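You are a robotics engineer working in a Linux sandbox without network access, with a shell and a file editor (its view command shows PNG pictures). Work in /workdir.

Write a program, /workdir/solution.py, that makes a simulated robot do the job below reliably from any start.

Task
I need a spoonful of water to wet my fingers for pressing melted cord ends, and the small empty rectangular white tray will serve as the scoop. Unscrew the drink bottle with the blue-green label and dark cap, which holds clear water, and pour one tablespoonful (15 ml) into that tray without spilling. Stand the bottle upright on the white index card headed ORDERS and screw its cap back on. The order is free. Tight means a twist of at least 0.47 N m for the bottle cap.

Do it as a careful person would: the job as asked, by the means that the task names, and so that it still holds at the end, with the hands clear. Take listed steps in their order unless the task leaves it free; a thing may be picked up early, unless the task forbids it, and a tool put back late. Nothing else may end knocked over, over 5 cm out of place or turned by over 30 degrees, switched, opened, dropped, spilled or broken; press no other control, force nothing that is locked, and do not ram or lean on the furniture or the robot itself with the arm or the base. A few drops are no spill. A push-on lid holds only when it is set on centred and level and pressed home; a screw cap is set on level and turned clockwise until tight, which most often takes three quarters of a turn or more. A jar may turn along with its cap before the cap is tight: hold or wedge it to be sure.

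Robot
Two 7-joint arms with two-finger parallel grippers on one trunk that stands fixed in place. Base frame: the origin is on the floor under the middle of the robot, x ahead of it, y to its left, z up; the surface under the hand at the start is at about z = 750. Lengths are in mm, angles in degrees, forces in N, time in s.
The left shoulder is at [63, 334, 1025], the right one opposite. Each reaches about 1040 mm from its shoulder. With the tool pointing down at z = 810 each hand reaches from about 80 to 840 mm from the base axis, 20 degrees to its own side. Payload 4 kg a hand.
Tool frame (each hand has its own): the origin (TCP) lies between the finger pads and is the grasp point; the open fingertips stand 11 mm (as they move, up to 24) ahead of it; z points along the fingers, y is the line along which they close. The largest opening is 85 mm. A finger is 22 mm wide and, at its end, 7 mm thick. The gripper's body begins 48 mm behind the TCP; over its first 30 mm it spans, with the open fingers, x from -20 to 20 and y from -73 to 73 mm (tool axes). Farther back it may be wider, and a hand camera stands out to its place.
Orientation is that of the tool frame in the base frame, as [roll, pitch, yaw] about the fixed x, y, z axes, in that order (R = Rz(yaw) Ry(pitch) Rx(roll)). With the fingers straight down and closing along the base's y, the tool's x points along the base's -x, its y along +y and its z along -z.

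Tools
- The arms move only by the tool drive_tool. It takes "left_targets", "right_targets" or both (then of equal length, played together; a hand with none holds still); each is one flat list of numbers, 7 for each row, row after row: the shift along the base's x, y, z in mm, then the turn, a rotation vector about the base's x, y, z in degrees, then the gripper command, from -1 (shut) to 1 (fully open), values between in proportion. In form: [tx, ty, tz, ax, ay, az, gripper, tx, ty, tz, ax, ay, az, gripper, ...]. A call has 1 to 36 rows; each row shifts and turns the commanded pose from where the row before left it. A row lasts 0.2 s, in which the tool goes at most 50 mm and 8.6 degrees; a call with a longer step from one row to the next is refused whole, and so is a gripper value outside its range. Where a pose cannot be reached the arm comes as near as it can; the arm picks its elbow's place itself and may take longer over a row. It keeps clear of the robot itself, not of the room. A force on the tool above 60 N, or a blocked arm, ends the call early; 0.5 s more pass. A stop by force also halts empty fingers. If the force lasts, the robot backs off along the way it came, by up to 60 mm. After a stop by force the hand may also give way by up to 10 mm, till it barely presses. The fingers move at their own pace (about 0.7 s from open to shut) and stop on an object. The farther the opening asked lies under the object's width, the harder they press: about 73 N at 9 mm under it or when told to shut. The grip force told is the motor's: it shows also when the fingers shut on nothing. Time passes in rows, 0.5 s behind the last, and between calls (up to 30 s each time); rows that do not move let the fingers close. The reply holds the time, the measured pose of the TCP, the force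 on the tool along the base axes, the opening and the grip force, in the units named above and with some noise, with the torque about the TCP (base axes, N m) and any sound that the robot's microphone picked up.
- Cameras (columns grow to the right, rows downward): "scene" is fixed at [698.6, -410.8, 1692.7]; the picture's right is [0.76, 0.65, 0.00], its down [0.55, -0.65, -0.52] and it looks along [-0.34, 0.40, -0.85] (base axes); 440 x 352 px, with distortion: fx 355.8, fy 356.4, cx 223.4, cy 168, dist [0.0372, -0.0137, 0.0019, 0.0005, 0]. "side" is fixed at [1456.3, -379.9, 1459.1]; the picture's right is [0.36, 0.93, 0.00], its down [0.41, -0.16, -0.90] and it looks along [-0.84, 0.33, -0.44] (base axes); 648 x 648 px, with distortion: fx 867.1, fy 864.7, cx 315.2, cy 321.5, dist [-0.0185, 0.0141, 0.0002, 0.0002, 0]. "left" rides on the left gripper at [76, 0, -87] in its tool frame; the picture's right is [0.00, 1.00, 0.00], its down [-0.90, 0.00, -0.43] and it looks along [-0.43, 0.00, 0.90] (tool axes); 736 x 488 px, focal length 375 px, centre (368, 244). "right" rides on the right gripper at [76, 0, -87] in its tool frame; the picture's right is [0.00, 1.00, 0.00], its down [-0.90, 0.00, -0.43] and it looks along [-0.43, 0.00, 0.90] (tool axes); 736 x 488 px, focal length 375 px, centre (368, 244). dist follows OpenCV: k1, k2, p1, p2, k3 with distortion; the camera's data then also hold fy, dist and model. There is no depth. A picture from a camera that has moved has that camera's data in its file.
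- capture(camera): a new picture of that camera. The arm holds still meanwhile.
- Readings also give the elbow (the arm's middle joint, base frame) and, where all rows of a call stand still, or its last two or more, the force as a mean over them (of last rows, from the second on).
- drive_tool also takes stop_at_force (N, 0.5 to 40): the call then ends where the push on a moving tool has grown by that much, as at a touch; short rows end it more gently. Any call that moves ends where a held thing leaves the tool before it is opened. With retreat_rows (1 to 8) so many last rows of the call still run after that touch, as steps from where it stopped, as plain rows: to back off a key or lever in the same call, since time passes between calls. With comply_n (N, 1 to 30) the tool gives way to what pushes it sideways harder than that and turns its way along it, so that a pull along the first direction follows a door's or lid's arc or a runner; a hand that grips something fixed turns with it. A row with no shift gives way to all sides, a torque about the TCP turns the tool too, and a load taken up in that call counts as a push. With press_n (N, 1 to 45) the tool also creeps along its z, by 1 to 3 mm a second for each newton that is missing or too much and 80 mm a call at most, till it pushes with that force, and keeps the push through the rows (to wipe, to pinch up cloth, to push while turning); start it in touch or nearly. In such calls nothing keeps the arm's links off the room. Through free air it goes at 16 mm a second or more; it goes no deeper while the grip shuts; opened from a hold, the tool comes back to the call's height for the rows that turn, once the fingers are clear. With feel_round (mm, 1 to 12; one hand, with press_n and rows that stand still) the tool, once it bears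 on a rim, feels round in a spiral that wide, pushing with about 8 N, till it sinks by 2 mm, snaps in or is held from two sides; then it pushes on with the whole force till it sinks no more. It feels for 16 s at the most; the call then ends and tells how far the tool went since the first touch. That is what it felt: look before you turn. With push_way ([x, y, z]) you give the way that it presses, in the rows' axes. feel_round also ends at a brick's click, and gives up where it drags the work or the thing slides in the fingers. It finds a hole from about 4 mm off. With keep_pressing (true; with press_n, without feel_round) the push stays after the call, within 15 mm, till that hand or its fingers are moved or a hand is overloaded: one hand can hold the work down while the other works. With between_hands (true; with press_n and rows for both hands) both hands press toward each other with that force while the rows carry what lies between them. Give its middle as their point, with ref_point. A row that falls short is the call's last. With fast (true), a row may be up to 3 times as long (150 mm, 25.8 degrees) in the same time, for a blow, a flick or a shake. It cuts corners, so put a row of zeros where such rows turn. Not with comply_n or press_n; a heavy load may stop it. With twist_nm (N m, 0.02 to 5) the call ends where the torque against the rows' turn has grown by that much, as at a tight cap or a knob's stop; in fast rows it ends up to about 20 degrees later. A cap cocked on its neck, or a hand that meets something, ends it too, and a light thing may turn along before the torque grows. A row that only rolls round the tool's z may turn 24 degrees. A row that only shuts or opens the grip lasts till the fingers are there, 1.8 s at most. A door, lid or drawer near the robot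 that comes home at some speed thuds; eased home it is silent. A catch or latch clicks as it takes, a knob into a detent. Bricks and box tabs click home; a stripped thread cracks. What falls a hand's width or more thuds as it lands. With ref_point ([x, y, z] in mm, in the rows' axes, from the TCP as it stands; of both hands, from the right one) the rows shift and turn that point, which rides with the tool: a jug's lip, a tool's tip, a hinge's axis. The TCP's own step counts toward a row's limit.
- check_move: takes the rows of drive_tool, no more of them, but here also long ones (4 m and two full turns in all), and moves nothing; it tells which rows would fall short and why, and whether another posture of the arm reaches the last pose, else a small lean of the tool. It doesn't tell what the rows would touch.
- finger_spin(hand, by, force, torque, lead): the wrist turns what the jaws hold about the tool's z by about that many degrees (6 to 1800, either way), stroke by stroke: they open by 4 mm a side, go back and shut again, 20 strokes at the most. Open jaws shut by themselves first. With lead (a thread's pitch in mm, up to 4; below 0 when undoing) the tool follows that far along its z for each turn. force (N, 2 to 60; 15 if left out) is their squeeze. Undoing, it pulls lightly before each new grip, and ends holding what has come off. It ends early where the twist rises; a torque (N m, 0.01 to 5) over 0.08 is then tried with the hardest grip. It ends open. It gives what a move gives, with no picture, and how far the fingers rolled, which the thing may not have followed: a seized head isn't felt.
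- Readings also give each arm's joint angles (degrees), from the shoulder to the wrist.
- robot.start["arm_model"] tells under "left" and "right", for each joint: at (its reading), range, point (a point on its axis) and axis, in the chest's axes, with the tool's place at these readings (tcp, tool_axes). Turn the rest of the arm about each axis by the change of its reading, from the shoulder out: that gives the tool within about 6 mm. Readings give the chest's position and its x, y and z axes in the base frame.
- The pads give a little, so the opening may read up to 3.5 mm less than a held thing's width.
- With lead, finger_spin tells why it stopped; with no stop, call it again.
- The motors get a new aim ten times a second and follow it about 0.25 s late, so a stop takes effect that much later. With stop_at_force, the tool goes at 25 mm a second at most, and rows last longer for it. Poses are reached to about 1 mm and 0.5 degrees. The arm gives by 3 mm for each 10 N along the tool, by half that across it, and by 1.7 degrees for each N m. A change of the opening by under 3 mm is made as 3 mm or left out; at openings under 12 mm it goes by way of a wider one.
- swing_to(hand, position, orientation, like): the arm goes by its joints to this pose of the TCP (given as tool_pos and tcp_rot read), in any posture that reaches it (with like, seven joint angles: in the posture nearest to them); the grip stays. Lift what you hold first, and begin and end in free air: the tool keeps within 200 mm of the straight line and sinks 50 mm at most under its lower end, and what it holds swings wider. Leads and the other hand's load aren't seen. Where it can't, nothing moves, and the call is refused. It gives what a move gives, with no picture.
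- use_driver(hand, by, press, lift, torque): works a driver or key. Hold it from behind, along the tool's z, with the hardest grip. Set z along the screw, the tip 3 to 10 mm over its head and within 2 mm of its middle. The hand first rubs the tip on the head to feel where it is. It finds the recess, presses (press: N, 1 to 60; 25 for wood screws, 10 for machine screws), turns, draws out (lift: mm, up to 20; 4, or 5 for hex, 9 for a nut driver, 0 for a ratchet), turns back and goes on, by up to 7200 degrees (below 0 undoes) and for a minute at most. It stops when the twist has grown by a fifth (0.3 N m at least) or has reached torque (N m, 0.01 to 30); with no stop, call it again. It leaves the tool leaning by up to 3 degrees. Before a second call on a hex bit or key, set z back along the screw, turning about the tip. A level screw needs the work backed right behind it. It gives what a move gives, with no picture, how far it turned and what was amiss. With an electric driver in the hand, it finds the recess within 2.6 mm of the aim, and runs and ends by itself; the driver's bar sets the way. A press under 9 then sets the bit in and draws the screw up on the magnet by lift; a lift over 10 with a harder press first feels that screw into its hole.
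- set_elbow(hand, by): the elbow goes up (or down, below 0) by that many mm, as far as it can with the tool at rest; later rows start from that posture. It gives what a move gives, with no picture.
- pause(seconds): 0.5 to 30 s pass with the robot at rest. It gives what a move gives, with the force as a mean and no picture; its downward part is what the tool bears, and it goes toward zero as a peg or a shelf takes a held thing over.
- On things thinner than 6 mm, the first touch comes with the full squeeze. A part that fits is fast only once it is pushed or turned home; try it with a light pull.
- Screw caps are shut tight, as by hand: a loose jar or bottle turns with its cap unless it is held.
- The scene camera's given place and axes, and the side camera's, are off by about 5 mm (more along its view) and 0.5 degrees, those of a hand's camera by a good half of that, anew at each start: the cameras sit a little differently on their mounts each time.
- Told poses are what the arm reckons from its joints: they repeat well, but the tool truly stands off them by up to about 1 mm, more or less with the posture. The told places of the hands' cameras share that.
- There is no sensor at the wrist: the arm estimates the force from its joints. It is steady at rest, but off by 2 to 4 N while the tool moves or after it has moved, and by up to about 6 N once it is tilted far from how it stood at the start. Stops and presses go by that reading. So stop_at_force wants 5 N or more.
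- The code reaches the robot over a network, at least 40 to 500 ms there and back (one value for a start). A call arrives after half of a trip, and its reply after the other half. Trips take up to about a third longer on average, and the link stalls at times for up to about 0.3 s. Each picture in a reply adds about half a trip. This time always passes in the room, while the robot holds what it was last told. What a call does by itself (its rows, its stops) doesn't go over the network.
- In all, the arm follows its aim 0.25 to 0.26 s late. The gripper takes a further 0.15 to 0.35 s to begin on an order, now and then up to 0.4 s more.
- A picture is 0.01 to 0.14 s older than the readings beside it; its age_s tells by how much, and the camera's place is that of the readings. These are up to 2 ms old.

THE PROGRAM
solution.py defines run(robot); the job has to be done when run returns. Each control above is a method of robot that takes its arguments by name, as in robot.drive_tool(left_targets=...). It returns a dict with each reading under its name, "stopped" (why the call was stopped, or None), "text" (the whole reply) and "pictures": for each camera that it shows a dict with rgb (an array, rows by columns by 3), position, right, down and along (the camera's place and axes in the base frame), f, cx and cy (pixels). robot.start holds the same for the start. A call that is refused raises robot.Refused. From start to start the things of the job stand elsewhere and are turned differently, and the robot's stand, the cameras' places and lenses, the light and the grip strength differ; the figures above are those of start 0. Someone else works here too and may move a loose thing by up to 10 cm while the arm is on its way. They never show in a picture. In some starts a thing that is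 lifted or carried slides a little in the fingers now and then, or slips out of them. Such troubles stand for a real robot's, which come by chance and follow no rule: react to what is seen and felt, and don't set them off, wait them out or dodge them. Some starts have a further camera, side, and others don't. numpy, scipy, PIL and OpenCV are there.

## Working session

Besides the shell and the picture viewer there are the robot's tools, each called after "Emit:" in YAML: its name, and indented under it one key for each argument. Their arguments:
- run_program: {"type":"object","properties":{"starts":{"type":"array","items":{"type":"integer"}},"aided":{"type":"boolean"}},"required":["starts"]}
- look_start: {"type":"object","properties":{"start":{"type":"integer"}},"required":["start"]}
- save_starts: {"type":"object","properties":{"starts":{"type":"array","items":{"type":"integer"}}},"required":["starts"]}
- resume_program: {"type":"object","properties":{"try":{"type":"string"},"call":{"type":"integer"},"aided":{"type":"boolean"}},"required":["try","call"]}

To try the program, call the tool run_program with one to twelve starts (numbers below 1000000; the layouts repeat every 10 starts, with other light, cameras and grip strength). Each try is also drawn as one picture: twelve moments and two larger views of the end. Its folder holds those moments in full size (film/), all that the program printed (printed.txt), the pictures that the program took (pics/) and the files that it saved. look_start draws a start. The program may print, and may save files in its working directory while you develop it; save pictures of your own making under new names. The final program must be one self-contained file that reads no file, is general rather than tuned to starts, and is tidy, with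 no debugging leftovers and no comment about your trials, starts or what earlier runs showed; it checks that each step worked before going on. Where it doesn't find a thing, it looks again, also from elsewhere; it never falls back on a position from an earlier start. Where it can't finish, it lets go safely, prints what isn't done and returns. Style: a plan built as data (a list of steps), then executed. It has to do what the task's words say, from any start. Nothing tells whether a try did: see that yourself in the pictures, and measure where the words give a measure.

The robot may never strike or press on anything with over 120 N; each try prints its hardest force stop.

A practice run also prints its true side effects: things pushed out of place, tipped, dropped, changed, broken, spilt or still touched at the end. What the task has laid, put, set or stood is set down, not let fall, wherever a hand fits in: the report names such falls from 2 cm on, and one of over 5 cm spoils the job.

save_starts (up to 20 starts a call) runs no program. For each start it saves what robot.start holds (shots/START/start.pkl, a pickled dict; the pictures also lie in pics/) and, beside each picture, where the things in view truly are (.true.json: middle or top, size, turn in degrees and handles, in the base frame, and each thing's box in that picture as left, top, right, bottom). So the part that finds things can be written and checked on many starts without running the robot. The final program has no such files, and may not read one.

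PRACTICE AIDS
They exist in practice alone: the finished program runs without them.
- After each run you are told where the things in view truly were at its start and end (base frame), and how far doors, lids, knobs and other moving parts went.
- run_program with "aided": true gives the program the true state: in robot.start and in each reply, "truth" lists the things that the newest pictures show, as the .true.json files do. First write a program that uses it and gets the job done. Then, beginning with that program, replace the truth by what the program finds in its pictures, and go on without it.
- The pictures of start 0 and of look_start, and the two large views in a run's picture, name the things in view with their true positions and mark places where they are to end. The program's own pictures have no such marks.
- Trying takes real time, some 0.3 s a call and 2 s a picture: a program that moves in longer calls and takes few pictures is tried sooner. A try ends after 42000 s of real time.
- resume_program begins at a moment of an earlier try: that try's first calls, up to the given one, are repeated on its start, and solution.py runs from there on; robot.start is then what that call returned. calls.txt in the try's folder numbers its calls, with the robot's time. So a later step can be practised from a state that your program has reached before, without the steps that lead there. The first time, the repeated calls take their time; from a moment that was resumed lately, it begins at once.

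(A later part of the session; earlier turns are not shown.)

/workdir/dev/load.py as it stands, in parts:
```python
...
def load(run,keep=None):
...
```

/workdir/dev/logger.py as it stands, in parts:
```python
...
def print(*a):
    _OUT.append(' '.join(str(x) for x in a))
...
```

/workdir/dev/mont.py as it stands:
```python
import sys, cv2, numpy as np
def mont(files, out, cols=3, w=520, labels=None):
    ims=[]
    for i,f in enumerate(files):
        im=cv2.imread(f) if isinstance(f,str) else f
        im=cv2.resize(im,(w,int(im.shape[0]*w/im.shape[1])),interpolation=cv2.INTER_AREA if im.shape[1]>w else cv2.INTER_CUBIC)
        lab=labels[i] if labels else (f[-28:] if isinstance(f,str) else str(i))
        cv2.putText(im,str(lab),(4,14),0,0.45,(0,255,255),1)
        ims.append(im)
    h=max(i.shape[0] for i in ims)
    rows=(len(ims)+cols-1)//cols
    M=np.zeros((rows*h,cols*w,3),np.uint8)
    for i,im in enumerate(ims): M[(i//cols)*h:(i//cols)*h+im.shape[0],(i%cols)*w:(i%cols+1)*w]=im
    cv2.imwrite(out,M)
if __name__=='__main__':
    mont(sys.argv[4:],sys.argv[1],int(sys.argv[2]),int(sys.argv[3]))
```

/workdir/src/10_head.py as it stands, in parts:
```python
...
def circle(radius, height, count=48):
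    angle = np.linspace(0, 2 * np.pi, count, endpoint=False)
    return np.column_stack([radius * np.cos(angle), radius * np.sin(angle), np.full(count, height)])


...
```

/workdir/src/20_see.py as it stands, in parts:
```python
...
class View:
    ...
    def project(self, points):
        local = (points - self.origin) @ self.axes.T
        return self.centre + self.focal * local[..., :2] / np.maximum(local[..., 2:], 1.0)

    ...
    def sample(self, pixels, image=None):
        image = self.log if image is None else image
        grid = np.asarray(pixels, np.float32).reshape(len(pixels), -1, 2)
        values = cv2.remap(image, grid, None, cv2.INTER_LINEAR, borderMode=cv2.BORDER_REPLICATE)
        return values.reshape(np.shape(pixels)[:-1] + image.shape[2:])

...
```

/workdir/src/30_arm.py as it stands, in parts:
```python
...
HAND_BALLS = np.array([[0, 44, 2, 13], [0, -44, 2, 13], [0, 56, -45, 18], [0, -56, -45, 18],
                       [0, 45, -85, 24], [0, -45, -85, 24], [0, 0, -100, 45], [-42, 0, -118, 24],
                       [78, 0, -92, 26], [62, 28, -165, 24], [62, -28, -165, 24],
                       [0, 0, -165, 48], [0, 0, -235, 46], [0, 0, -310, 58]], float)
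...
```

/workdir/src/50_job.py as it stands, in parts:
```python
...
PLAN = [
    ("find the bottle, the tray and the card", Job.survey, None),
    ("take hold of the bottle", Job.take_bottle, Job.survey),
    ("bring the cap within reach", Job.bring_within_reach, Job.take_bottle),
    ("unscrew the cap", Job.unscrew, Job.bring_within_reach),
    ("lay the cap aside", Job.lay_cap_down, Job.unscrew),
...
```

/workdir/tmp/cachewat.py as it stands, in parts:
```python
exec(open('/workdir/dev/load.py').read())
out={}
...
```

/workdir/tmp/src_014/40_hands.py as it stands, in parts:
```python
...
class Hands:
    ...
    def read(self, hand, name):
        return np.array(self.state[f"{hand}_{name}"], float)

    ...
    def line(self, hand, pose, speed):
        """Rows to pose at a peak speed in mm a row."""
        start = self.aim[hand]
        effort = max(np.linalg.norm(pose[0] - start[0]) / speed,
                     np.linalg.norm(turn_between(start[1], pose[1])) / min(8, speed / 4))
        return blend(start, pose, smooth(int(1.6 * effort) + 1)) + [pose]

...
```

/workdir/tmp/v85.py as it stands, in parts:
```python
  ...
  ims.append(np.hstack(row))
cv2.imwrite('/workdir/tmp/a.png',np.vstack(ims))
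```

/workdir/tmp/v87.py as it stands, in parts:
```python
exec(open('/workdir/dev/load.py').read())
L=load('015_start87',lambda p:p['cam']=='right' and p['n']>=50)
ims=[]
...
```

```bash
cd /workdir; cat > tmp/slips2.py <<'E'
import pickle,glob,numpy as np,sys
from scipy.spatial.transform import Rotation as R
np.set_printoptions(suppress=True,linewidth=200)
tot=0
for d in sorted(sum((glob.glob('/workdir/runs/'+g) for g in sys.argv[1:]),[])):
    try: C=pickle.load(open(d+'/calls.pkl','rb'))
    except Exception: continue
    last=None; ref=None; out=[]; nsip=0; t0=0
    for n,name,k,o in C:
        if 'left_tool_pos' in o: last=o
        if last is None: continue
        if not(58<last['left_width']<70 and last['left_gripper_force']>8): ref=None; continue
        if name!='capture': continue
        p=np.array(last['left_tool_pos']); A=R.from_euler('xyz',last['left_tcp_rot'],True).as_matrix()
        for t in o.get('truth',[]):
            if t['name']=='sports drink bottle' and np.linalg.norm(np.array(t['centre'])-p)<90:
                rel=(np.array(t['centre'])-p)@A
                if ref is None: ref=rel; ax=A.T@[0,0,1]; prev=rel; pe=0; t0=last['t']
                exp=np.degrees(np.arccos((A@ax)[2])); e=t['tilt']-exp
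                if k['camera']=='left' and exp>80: nsip+=1
                if np.linalg.norm(rel-prev)>2.5 or abs(e-pe)>1.5:
                    out.append('n%d dt%.0f hand%.0f dtilt%+.0f d%s F%.0f'%(n,last['t']-t0,exp,e-pe,(rel-prev).round().astype(int),last['left_gripper_force'])); prev=rel; pe=e
                t0=last['t']
    if out: print(d[-11:],'tilted looks',nsip,'|',' ; '.join(out))
    else: tot+=1
print('without',tot)
E
python3 tmp/slips2.py '009*' '01[01456]*'
```

```text
009_start50 tilted looks 0 | n82 dt4 hand90 dtilt-0 d[ 2 -1 -2] F20 ; n130 dt42 hand0 dtilt-0 d[ 1  0 -3] F22
009_start51 tilted looks 0 | n55 dt10 hand81 dtilt-0 d[ 2 -2 -1] F28 ; n72 dt10 hand81 dtilt-0 d[ 1 -2  0] F25 ; n89 dt10 hand81 dtilt-0 d[ 1 -3 -1] F25 ; n120 dt42 hand0 dtilt-0 d[ 2  0 -2] F22
009_start52 tilted looks 0 | n58 dt10 hand81 dtilt-2 d[-2 -1 -1] F26 ; n139 dt42 hand0 dtilt-0 d[ 0  0 -3] F28
009_start54 tilted looks 0 | n59 dt3 hand81 dtilt+4 d[-1  1  7] F23
009_start57 tilted looks 0 | n59 dt47 hand0 dtilt-0 d[ 0  0 -3] F21 ; n82 dt3 hand86 dtilt+5 d[3 1 7] F21
009_start59 tilted looks 0 | n56 dt10 hand81 dtilt-2 d[-3  1 -1] F33 ; n82 dt3 hand91 dtilt-1 d[ 0 -1  3] F32
010_start63 tilted looks 2 | n54 dt10 hand85 dtilt+0 d[-2  2 -1] F21
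010_start67 tilted looks 2 | n69 dt10 hand84 dtilt+1 d[-2  1 -1] F32
011_start73 tilted looks 9 | n97 dt11 hand84 dtilt-0 d[-3  0  0] F31
011_start77 tilted looks 10 | n79 dt12 hand85 dtilt-4 d[-3 -1 -3] F20 ; n110 dt6 hand85 dtilt-1 d[ 2 -1 -2] F21 ; n144 dt6 hand84 dtilt-0 d[ 7  0 -2] F20
014_start31 tilted looks 0 | n163 dt16 hand0 dtilt+3 d[-3  1 -1] F24 ; n188 dt16 hand0 dtilt+2 d[-3  0  0] F24
014_start57 tilted looks 0 | n180 dt15 hand0 dtilt+2 d[-6  1 -2] F26
014_start73 tilted looks 0 | n65 dt10 hand0 dtilt-0 d[ 0  0 -2] F30 ; n107 dt15 hand0 dtilt+2 d[-4  0  0] F30 ; n178 dt16 hand0 dtilt+10 d[-6  0 -1] F30
014_start77 tilted looks 0 | n178 dt18 hand0 dtilt+2 d[-5  0  0] F22 ; n246 dt32 hand0 dtilt+4 d[1 0 1] F22
015_start83 tilted looks 9 | n68 dt0 hand85 dtilt+0 d[1 0 3] F24
015_start86 tilted looks 11 | n108 dt5 hand85 dtilt-1 d[ 1 -1  2] F27
016_start90 tilted looks 7 | n56 dt64 hand0 dtilt-0 d[1 0 2] F25 ; n66 dt12 hand84 dtilt-1 d[-3  1 -1] F26 ; n108 dt6 hand85 dtilt-1 d[6 0 2] F26
016_start94 tilted looks 8 | n140 dt5 hand85 dtilt+1 d[4 1 4] F25
016_start97 tilted looks 8 | n90 dt11 hand84 dtilt-0 d[-1 -1 -2] F32 ; n118 dt11 hand84 dtilt-1 d[-5 -1 -2] F22
without 28/workdir/tmp/slips2.py:19: RuntimeWarning: invalid value encountered in arccos
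  exp=np.degrees(np.arccos((A@ax)[2])); e=t['tilt']-exp
```

```bash
cd /workdir
cat > tmp/vh.py <<'E'
exec(open('/workdir/dev/load.py').read())
p=load('015_start87',lambda p:p['n']==61)[0]; v=p['v']; P,A=p['pose']['left']; s=3
zs=np.arange(-190,60,1/s); ys=np.arange(-95,95,1/s)
G=np.stack(np.meshgrid([12.0],ys,zs,indexing='ij'),-1)[0]
im=np.ascontiguousarray((v.sample(v.project(P+G@A.T),v.rgb)[...,::-1]*1.5).clip(0,255).astype(np.uint8))
for b in HAND_BALLS:
    if b[0]==0: cv2.circle(im,(int((b[2]+190)*s),int((b[1]+95)*s)),int(b[3]*s),(0,255,0),1)
for y in (-70,-60,-50,50,60,70): cv2.line(im,(0,(y+95)*s),(750,(y+95)*s),(0,255,255),1); cv2.putText(im,str(y),(700,(y+95)*s),0,0.45,(0,0,0))
for z in range(-150,50,50): cv2.putText(im,str(z),((z+190)*s,14),0,0.45,(0,0,0)); cv2.line(im,((z+190)*s,0),((z+190)*s,40),(0,0,0),1)
cv2.imwrite('/workdir/tmp/a.png',im); print(p['read']['left_width'])
E
python3 tmp/vh.py
```

```text
66.4
```

View /workdir/tmp/a.png

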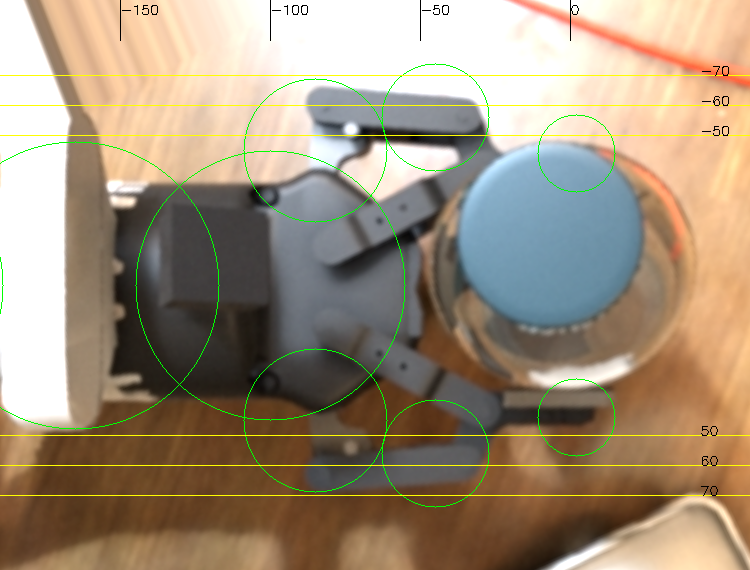

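```bash
cd /workdir; wc -l src/*; cat src/10_head.py src/30_arm.py
```

```text
   82 src/10_head.py
  499 src/20_see.py
  210 src/30_arm.py
  122 src/40_hands.py
   71 src/45_flow.py
  514 src/50_job.py
 1498 total
"""Pour a tablespoonful of water from the teal-labelled bottle into the white tray, screw the cap
back on and stand the bottle on the ORDERS card.

The left hand holds the bottle, pours in short sips and gauges the water level with its camera. The
right hand handles the cap and watches the puddle in the tray. Lengths are in mm and angles in degrees.
"""
import cv2
import numpy as np
from scipy import ndimage, optimize
from scipy.spatial.transform import Rotation

TABLE = 750.0
UP = np.array([0.0, 0.0, 1.0])
CAMERA_IN_TOOL = np.array([76.0, 0.0, -87.0])

BOTTLE_HEIGHT, BOTTLE_RADIUS, MOUTH_RADIUS = 204.0, 37.0, 17.0
COLLAR_HEIGHT, COLLAR_RADIUS = 191.0, 19.4
LABEL_FOOT, LABEL_RADIUS = 94.0, 35.8
GROOVE_HEIGHTS, ML_PER_MM = np.array([30.5, 50.5]), 4.15
CAP_HEIGHT, CAP_TOP, CAP_RADIUS = 15.0, 207.0, 20.5
TRAY_SIZE, TRAY_HEIGHT, TRAY_CORNER = (120.0, 85.0), 18.0, 12.0
CARD_SIZE = (127.0, 76.0)


class Failed(Exception):
    """A step could not be done."""


# ---------------------------------------------------------------- geometry

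def heading(azimuth):
    return np.array([np.cos(np.radians(azimuth)), np.sin(np.radians(azimuth)), 0.0])


def azimuth_of(vector):
    return np.degrees(np.arctan2(vector[1], vector[0]))


def turn(rotation_vector):
    return cv2.Rodrigues(np.radians(np.asarray(rotation_vector, float)))[0]


def turn_between(start, end):
    return Rotation.from_matrix(end @ start.T).as_rotvec(degrees=True)


def tool_axes(azimuth, pitch):
    """Fingers pointing along azimuth, pitched down; at pitch 90 the camera lies toward azimuth."""
    z = heading(azimuth) * np.cos(np.radians(pitch)) - UP * np.sin(np.radians(pitch))
    y = heading(azimuth - 90)
    return np.column_stack([np.cross(y, z), y, z])


def at_height(xy, height):
    return np.array([xy[0], xy[1], TABLE + height])


def circle(radius, height, count=48):
    angle = np.linspace(0, 2 * np.pi, count, endpoint=False)
    return np.column_stack([radius * np.cos(angle), radius * np.sin(angle), np.full(count, height)])


def rounded_box(size, corner, height):
    points = []
    for k, (sx, sy) in enumerate(((1, 1), (-1, 1), (-1, -1), (1, -1))):
        middle = np.array([sx * (size[0] / 2 - corner), sy * (size[1] / 2 - corner), height])
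        points += [middle + corner * heading(90 * k + a) for a in np.linspace(0, 90, 5)]
    return np.array(points)


def evenly(ring, spacing):
    closed = np.vstack([ring, ring[:1]])
    along = np.append(0, np.cumsum(np.linalg.norm(np.diff(closed, axis=0), axis=1)))
    return np.column_stack([np.interp(np.arange(0, along[-1], spacing), along, values) for values in closed.T])


def placed(points, place):
    """Points of a thing that stands on the table at place: x, y and perhaps a yaw."""
    yaw = place[2] if len(place) > 2 else 0.0
    return points @ turn(UP * yaw).T + at_height(place, 0)


# ---------------------------------------------------------------- arms and their paths

GRIP_HEIGHT, GRIP_PITCH, STAND_OFF, SWING_RISE = 80.0, 8.0, 160.0, 240.0
CARRY_HEIGHT, POUR_HEIGHT, HAND_CLEARANCE = 30.0, 24.0, 11.0

# Balls round the hand and wrist, in tool axes: x, y, z, radius.
HAND_BALLS = np.array([[0, 44, 2, 13], [0, -44, 2, 13], [0, 56, -45, 18], [0, -56, -45, 18],
                       [0, 45, -85, 24], [0, -45, -85, 24], [0, 0, -100, 45], [-42, 0, -118, 24],
                       [78, 0, -92, 26], [62, 28, -165, 24], [62, -28, -165, 24],
                       [0, 0, -165, 48], [0, 0, -235, 46], [0, 0, -310, 58]], float)


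class ArmModel:
    """The kinematics of one arm, from the description given at the start."""

    def __init__(self, told, chest):
        self.rest = np.array(told["at"])
        self.axis = np.array(told["axis"]) / np.linalg.norm(told["axis"], axis=1)[:, None]
        self.point = np.array(told["point"]) + chest
        self.low, self.high = np.array(told["range"]).T
        self.tcp = np.array(told["tcp"]) + chest
        self.tool = Rotation.from_matrix(np.array(told["tool_axes"]).T).as_matrix()

    def facing(self, place):
        return azimuth_of(place[:2] - self.point[0, :2])

    def stretch(self, place):
        return np.linalg.norm(place[:2] - self.point[0, :2])

    def forward(self, joints):
        axes, shift, points, directions = np.eye(3), np.zeros(3), [], []
        for axis, point, change in zip(self.axis, self.point, joints - self.rest):
            points.append(axes @ point + shift)
            directions.append(axes @ axis)
            axes = axes @ turn(axis * change)
            shift = points[-1] - axes @ point
        return axes @ self.tcp + shift, axes @ self.tool, np.array(points), np.array(directions)

    def solve(self, pose, joints, rounds=40):
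        """Joint angles near the given ones that reach pose, or None."""
        joints = np.array(joints, float)
        for _ in range(rounds):
            position, axes, points, directions = self.forward(joints)
            miss = np.append((pose[0] - position) / 300, cv2.Rodrigues(pose[1] @ axes.T)[0])
            slopes = np.vstack([np.cross(directions, position - points).T / 300, directions.T])
            inverse = slopes.T @ np.linalg.inv(slopes @ slopes.T + 1e-4 * np.eye(6))
            away = -0.25 * ((2 * joints - self.low - self.high) / (self.high - self.low)) ** 7
            change = inverse @ miss + away - inverse @ (slopes @ away)
            change /= max(1.0, abs(change).max() / 0.4)
            joints = np.clip(joints + np.degrees(change), self.low, self.high)
            if abs(change).max() < 0.01 and np.linalg.norm(miss) < 0.01:
                break
        return joints if np.linalg.norm(miss) < 0.01 else None

    def ease(self, joints):
        """How much room a posture leaves: degrees to the nearest stop, less for a low elbow."""
        elbow = self.forward(joints)[2][3]
        return min(np.min(joints - self.low), np.min(self.high - joints), (elbow[2] - TABLE - 200) / 4)

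    def posture(self, pose):
        """The easiest elbow-up joint angles for pose, or None."""
        wrist = pose[0] - 310 * pose[1][:, 2] - self.point[1]
        facing = azimuth_of(wrist) * self.axis[0, 2]
        wrists = ((0, 70),) if pose[1][2, 2] < -0.7 else ((80, -50), (0, -50), (-80, -50))
        found = [self.solve(pose, [facing, 40, 0, 100, twist, bend, roll])
                 for twist, bend in wrists for roll in (0, -100, 100)]
        return max((q for q in found if q is not None and q[1] > -60), key=self.ease, default=None)

    def track(self, poses, joints):
        """The least ease along a path, or -1 where it cannot be followed."""
        least = self.ease(joints)
        for pose in poses:
            joints = self.solve(pose, joints, 12)
            if joints is None:
                return -1.0
            least = min(least, self.ease(joints))
        return least


def hand_balls(pose):
    return np.column_stack([pose[0] + HAND_BALLS[:, :3] @ pose[1].T, HAND_BALLS[:, 3]])


def bottle_balls(foot, axis):
    return np.array([[*(foot + axis * height), radius]
                     for height, radius in ((25, 40), (75, 38), (130, 38), (165, 30), (190, 22))])


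def room_between(balls, others):
    gaps = np.linalg.norm(balls[:, None, :3] - others[:, :3], axis=-1) - balls[:, None, 3] - others[:, 3]
    return gaps.min()


def room_from_clutter(balls, clutter):
    """The least gap from balls to the table or to the clutter, taken as posts 95 mm high."""
    above = balls[:, 2] - TABLE
    across = np.linalg.norm(balls[:, None, :2] - clutter, axis=-1).min(axis=1, initial=1e3)
    return min(np.min(above - balls[:, 3]) + 20, np.min(np.hypot(across, np.maximum(above - 95, 0)) - balls[:, 3]))


def side_grip(bottle, azimuth, back=0.0, raised=0.0):
    return at_height(bottle, GRIP_HEIGHT + raised) - heading(azimuth) * back, tool_axes(azimuth, GRIP_PITCH)


def from_above(place, height, azimuth):
    return at_height(place, height), tool_axes(azimuth, 90)


def looking_at(place, level, height, azimuth, slant=10.0):
    """A pose whose camera, at height, sees what is at that level clear of the fingers, slanting along azimuth."""
    axes = tool_axes(azimuth, 80 - slant)
    camera = at_height(place, height) - np.tan(np.radians(slant)) * (height - level) * heading(azimuth)
    return camera - axes @ CAMERA_IN_TOOL, axes


def smooth(count):
    return (1 - np.cos(np.linspace(0, np.pi, count + 1)[1:])) / 2


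def blend(start, end, shares):
    spin = turn_between(start[1], end[1])
    return [(start[0] + (end[0] - start[0]) * s, turn(spin * s) @ start[1]) for s in shares]


def plan_grip(arm, bottle, clutter):
    """The azimuth from which the left hand takes the bottle, and its posture high above the stand-off."""
    options = []
    for azimuth in range(-110, -10, 10):
        poses = [side_grip(bottle, azimuth, back) for back in (STAND_OFF, STAND_OFF / 2, 0)]
        low = arm.posture(poses[0])
        joints = None if low is None else arm.solve(side_grip(bottle, azimuth, STAND_OFF, SWING_RISE), low)
        if joints is not None:
            room = min(room_from_clutter(hand_balls(pose), clutter) for pose in poses)
            score = min(arm.track(poses, joints), 22) + 2 * min(room, 25) - 0.1 * abs(azimuth + 75)
            options.append((score, azimuth, joints))
    if not options:
        raise Failed("the bottle is out of the left hand's reach")
    return max(options, key=lambda option: option[0])[1:]


class Pour:
    """The poses of the hand that carries the bottle from where it stands and tips it over the tray.
    The mouth points along toward; the bottle is turned by spin about its own axis on the way."""

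    def __init__(self, grip, foot, tray, toward, spin):
        self.grip, self.foot, self.toward, self.spin = grip, foot, toward, spin
        self.target = at_height(tray, 0) - 10 * heading(toward)
        self.height = POUR_HEIGHT
        balls = hand_balls(self.pose(90))
        self.height += max(0.0, TABLE + HAND_CLEARANCE - np.min(balls[:, 2] - balls[:, 3]))

    def bottle(self, tilt, share=1.0):
        """The bottle's foot and turn at a tilt, with that share of the way to the tray behind it."""
        way, rad = heading(self.toward), np.radians(tilt)
        lean = turn(np.cross(UP, way) * tilt)
        low = CARRY_HEIGHT + (self.height - CARRY_HEIGHT) * share
        foot = self.target - lean @ (BOTTLE_HEIGHT * UP + MOUTH_RADIUS * way)
        middle = (1 - share) * self.foot + share * (foot + GRIP_HEIGHT * lean[:, 2])
        foot = middle - GRIP_HEIGHT * lean[:, 2]
        foot[2] = TABLE + low + BOTTLE_RADIUS * np.sin(rad) - 150 * min(np.cos(rad), 0)
        return foot, lean @ turn(UP * self.spin * share)

    def pose(self, tilt, share=1.0):
        foot, lean = self.bottle(tilt, share)
        return foot + lean @ (self.grip[0] - self.foot), lean @ self.grip[1]

    def approach(self, tilt, count):
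        return [self.pose(tilt * s, min(1.0, s * 1.15)) for s in smooth(count)]

    def balls(self, tilt, share=1.0):
        foot, lean = self.bottle(tilt, share)
        return np.vstack([hand_balls(self.pose(tilt, share)), bottle_balls(foot, lean[:, 2])])


def watch_poses(tray, toward):
    """Poses from which the right hand's camera looks down into the tray from before the bottle's mouth."""
    for swerve in (0, -20, 20):
        for side in (90, -90):
            azimuth = toward + swerve + side
            camera = at_height(tray, 225) + 120 * heading(toward + swerve) + 50 * heading(azimuth)
            axes = tool_axes(azimuth, 90)
            yield camera - axes @ CAMERA_IN_TOOL, axes


def plan_pours(arms, joints, grip, foot, tray, clutter):
    """Ways to pour, the best first, each with the right hand's pose for watching. A hand that lies
    across the way of pouring is preferred: with one finger over the other, a slip hardly tips the bottle."""
    options = []
    for toward in range(-195, 46, 15):
        watches = [(pose, arms["right"].posture(pose)) for pose in watch_poses(tray, toward)
                   if np.cos(np.radians(azimuth_of(pose[1][:, 0]))) > -0.75]
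        watches = [(pose, q) for pose, q in watches if q is not None]
        for aside in (-66, -50, -35, 35, 50, 66):
            spin = (toward + aside - azimuth_of(grip[1][:, 2]) + 180) % 360 - 180
            if abs(spin) > 80 or not watches:
                continue
            pour = Pour(grip, foot, tray, toward, spin)
            swept = np.vstack([pour.balls(92 * s, min(1.0, 1.15 * s)) for s in np.linspace(0, 1, 6)])
            room = room_from_clutter(swept, clutter)
            ease = arms["left"].track(pour.approach(93, 7), joints)
            for k, (watch, q) in enumerate(watches):
                apart = room_between(hand_balls(watch), swept)
                score = (min(ease, 25) + 2 * min(room, 30) + 0.5 * min(apart, 70) + 0.5 * min(arms["right"].ease(q), 30)
                         - 0.08 * abs(spin) + 0.6 * abs(aside) - 0.5 * k)
                if ease > 3 and apart > 25:
                    options.append((score, pour, watch))
    options.sort(key=lambda option: -option[0])
    return [option[1:] for option in options]
```

```bash
cd /workdir; cat src/40_hands.py src/45_flow.py
```

```text
# ---------------------------------------------------------------- driving the robot

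HANDS = ("left", "right")
OPEN = 85.0
MOST_ROWS = 36


class Hands:
    """The robot's controls, in terms of poses: (position, axes) of a tool."""

    def __init__(self, robot):
        self.robot = robot
        self.state = robot.start
        chest = np.array(robot.start["chest position"])
        self.arms = {hand: ArmModel(robot.start["arm_model"][hand], chest) for hand in HANDS}
        self.aim = {hand: self.pose(hand) for hand in HANDS}
        self.opening = {hand: OPEN for hand in HANDS}
        self.camera_error = {hand: np.zeros(6) for hand in HANDS}

    def call(self, name, **arguments):
        try:
            reply = getattr(self.robot, name)(**arguments)
        except self.robot.Refused as refusal:
            raise Failed(f"{name} was refused: {refusal}") from refusal
        if "left_tool_pos" in reply:
            self.state = reply
        return reply

    def read(self, hand, name):
        return np.array(self.state[f"{hand}_{name}"], float)

    def pose(self, hand):
        return self.read(hand, "tool_pos"), Rotation.from_euler("xyz", self.read(hand, "tcp_rot"), True).as_matrix()

    def look(self, hand):
        return View(self.call("capture", camera=hand)["pictures"][hand], self.camera_error[hand])

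    def rows(self, hand, poses):
        rows, last = [], self.aim[hand]
        for pose in poses:
            rows += [*(pose[0] - last[0]), *turn_between(last[1], pose[1]), 2 * self.opening[hand] / OPEN - 1]
            last = pose
        return [float(value) for value in rows]

    def follow(self, hand, poses, **options):
        """Go through the poses, one in each row. Returns why the hand stopped early, or None."""
        for first in range(0, len(poses), MOST_ROWS):
            part = poses[first:first + MOST_ROWS]
            stopped = self.call("drive_tool", **{f"{hand}_targets": self.rows(hand, part)}, **options)["stopped"]
            here = self.pose(hand)
            astray = np.linalg.norm(here[0] - part[-1][0]) > 12 or np.linalg.norm(turn_between(here[1], part[-1][1])) > 5
            self.aim[hand] = here if stopped or astray or "press_n" in options else part[-1]
            if stopped or astray:
                return stopped or "it fell short"
        return None

    def can_follow(self, hand, poses):
        return "short" not in self.call("check_move", **{f"{hand}_targets": self.rows(hand, poses)})["text"]

    def line(self, hand, pose, speed):
        """Rows to pose at a peak speed in mm a row."""
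        start = self.aim[hand]
        effort = max(np.linalg.norm(pose[0] - start[0]) / speed,
                     np.linalg.norm(turn_between(start[1], pose[1])) / min(8, speed / 4))
        return blend(start, pose, smooth(int(1.6 * effort) + 1)) + [pose]

    def go(self, hand, pose, speed=45.0, opening=None):
        if opening is not None:
            self.opening[hand] = opening
        stopped = self.follow(hand, self.line(hand, pose, speed))
        if stopped:
            raise Failed(f"the {hand} hand did not get to {np.round(pose[0])}: {stopped}")

    def bear(self, hand, poses, speed):
        """Carry something through the poses, in straight lines. Tells whether nothing stopped the hand."""
        return not any(self.follow(hand, self.line(hand, pose, speed)) for pose in poses)

    def shift(self, hand, by, speed=45.0):
        self.go(hand, (self.aim[hand][0] + by, self.aim[hand][1]), speed)

    def trim(self, hand, pose):
        """Take out what is left between the hand and pose."""
        for _ in range(3):
            here, aim = self.pose(hand), self.aim[hand]
            miss, twist = pose[0] - here[0], turn_between(here[1], pose[1])
            if np.linalg.norm(miss) < 0.6 and np.linalg.norm(twist) < 0.35:
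                return
            self.follow(hand, blend(aim, (aim[0] + 0.8 * miss, turn(0.8 * twist) @ aim[1]), [0.5, 1, 1]))

    def lower(self, hand, by, force=6.0):
        """Sink by at most so much; tells whether something was met."""
        position, axes = self.aim[hand]
        steps = np.linspace(0, by, int(by / 1.5) + 2)[1:]
        return bool(self.follow(hand, [(position - UP * s, axes) for s in steps], stop_at_force=force))

    def grip(self, hand, opening):
        self.opening[hand] = opening
        self.follow(hand, [self.aim[hand]] * 4)

    def swing(self, hand, pose, joints=None):
        joints = self.arms[hand].posture(pose) if joints is None else joints
        if joints is None:
            raise Failed(f"{np.round(pose[0])} is out of the {hand} arm's reach")
        stopped = self.call("swing_to", hand=hand, position=pose[0].tolist(), like=joints.tolist(),
                            orientation=Rotation.from_matrix(pose[1]).as_euler("xyz", True).tolist())["stopped"]
        self.aim[hand] = self.pose(hand)
        if stopped:
            raise Failed(f"the {hand} arm did not get to {np.round(pose[0])}: {stopped}")
        self.go(hand, pose)

    def travel(self, hand, pose):
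        """Go to a pose high over the table: straight where the joints allow it, else by a swing."""
        arm, path = self.arms[hand], self.line(hand, pose, 45.0)
        if arm.track(path[::3] + [pose], self.read(hand, "joint angles")) < 10 or self.follow(hand, path):
            self.swing(hand, pose)

    def spin(self, hand, **arguments):
        reply = self.call("finger_spin", hand=hand, **arguments)
        self.aim[hand] = self.pose(hand)
        return reply["stopped"] or ""


# ---------------------------------------------------------------- dosing

SPOONFUL, SHORT_BY, OVER_BY, BRIM_FULL = 15.0, 1.0, 4.0, 215.0
REST_TILT = 84.5
WET_SHARES = np.linspace(0, 1, 51)
PUDDLE_ML = 11.0 * WET_SHARES + 8.0 * WET_SHARES ** 3


def known_median(values, otherwise):
    known = values[np.isfinite(values)]
    return np.median(known) if len(known) else otherwise


class Flow:
    """Reckons what the sips have given. A sip's yield grows steeply with its tilt past an onset.
    The water in the bottle tells the onset roughly, each grip shifts it a little, and each
    measurement narrows the belief in it."""

    STEEPNESS, DEGREES_PER_ML = 0.6, 0.035

    def __init__(self, in_bottle):
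        offsets = np.arange(-5, 5, 0.02)
        self.onsets = 89.9 - 0.047 * (in_bottle - 189) + offsets
        self.belief_by_gauge = (1 + (offsets / 0.25) ** 2) ** -1.5
        self.belief = self.for_any_grip(self.belief_by_gauge)
        self.totals = np.zeros(len(offsets))
        self.gauged = self.seen = 0.0

    @staticmethod
    def for_any_grip(weights):
        return ndimage.gaussian_filter1d(weights, 10)

    @property
    def poured(self):
        return max(self.totals[np.argmax(self.belief)], self.seen)

    def tilt_for(self, amount, k):
        return self.onsets[k] + self.DEGREES_PER_ML * self.totals[k] + self.STEEPNESS * np.log(amount)

    def next_tilt(self):
        """The tilt of the next sip, or None when it is time to gauge the bottle. Whatever the puddle
        seems to show, the sips may not give much more than the gauge alone leads one to expect."""
        best, expected = np.argmax(self.belief), np.argmax(self.belief_by_gauge)
        missing = SPOONFUL - self.poured
        slack = 1.25 if self.seen > self.gauged + 1 else 0.9
        allowed = self.gauged + slack * (SPOONFUL - self.gauged) - self.totals[expected]
        if min(missing, allowed) < 0.8:
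            return None
        amount = min(missing, max(0.6 * missing, 2.5), 1.5 + self.totals[best], 4.0)
        return min(self.tilt_for(amount, best), self.tilt_for(allowed, expected))

    def agreement(self, amount, doubt):
        return (1 + ((self.totals - amount) / (2 * doubt)) ** 2) ** -2.5

    def sipped(self, tilt):
        self.totals += np.minimum(np.exp((tilt - self.tilt_for(1.0, slice(None))) / self.STEEPNESS), 40)

    def saw(self, share):
        """Take in the share of the tray's floor that has got wet since the last gauging."""
        share += np.interp(self.gauged, PUDDLE_ML, WET_SHARES)
        self.seen = max(self.seen, np.interp(share, WET_SHARES, PUDDLE_ML))
        self.belief = self.belief * self.agreement(self.seen, 0.4 + 0.06 * self.seen)

    def gauge(self, amount, steady):
        """Take in how much is missing from the bottle. It tells of the onset only if the grip was steady."""
        if steady:
            self.belief_by_gauge *= self.for_any_grip(self.agreement(amount, 0.5))
        self.belief = self.for_any_grip(self.belief_by_gauge)
        self.gauged = self.seen = self.totals[:] = max(amount, 0.0)
```

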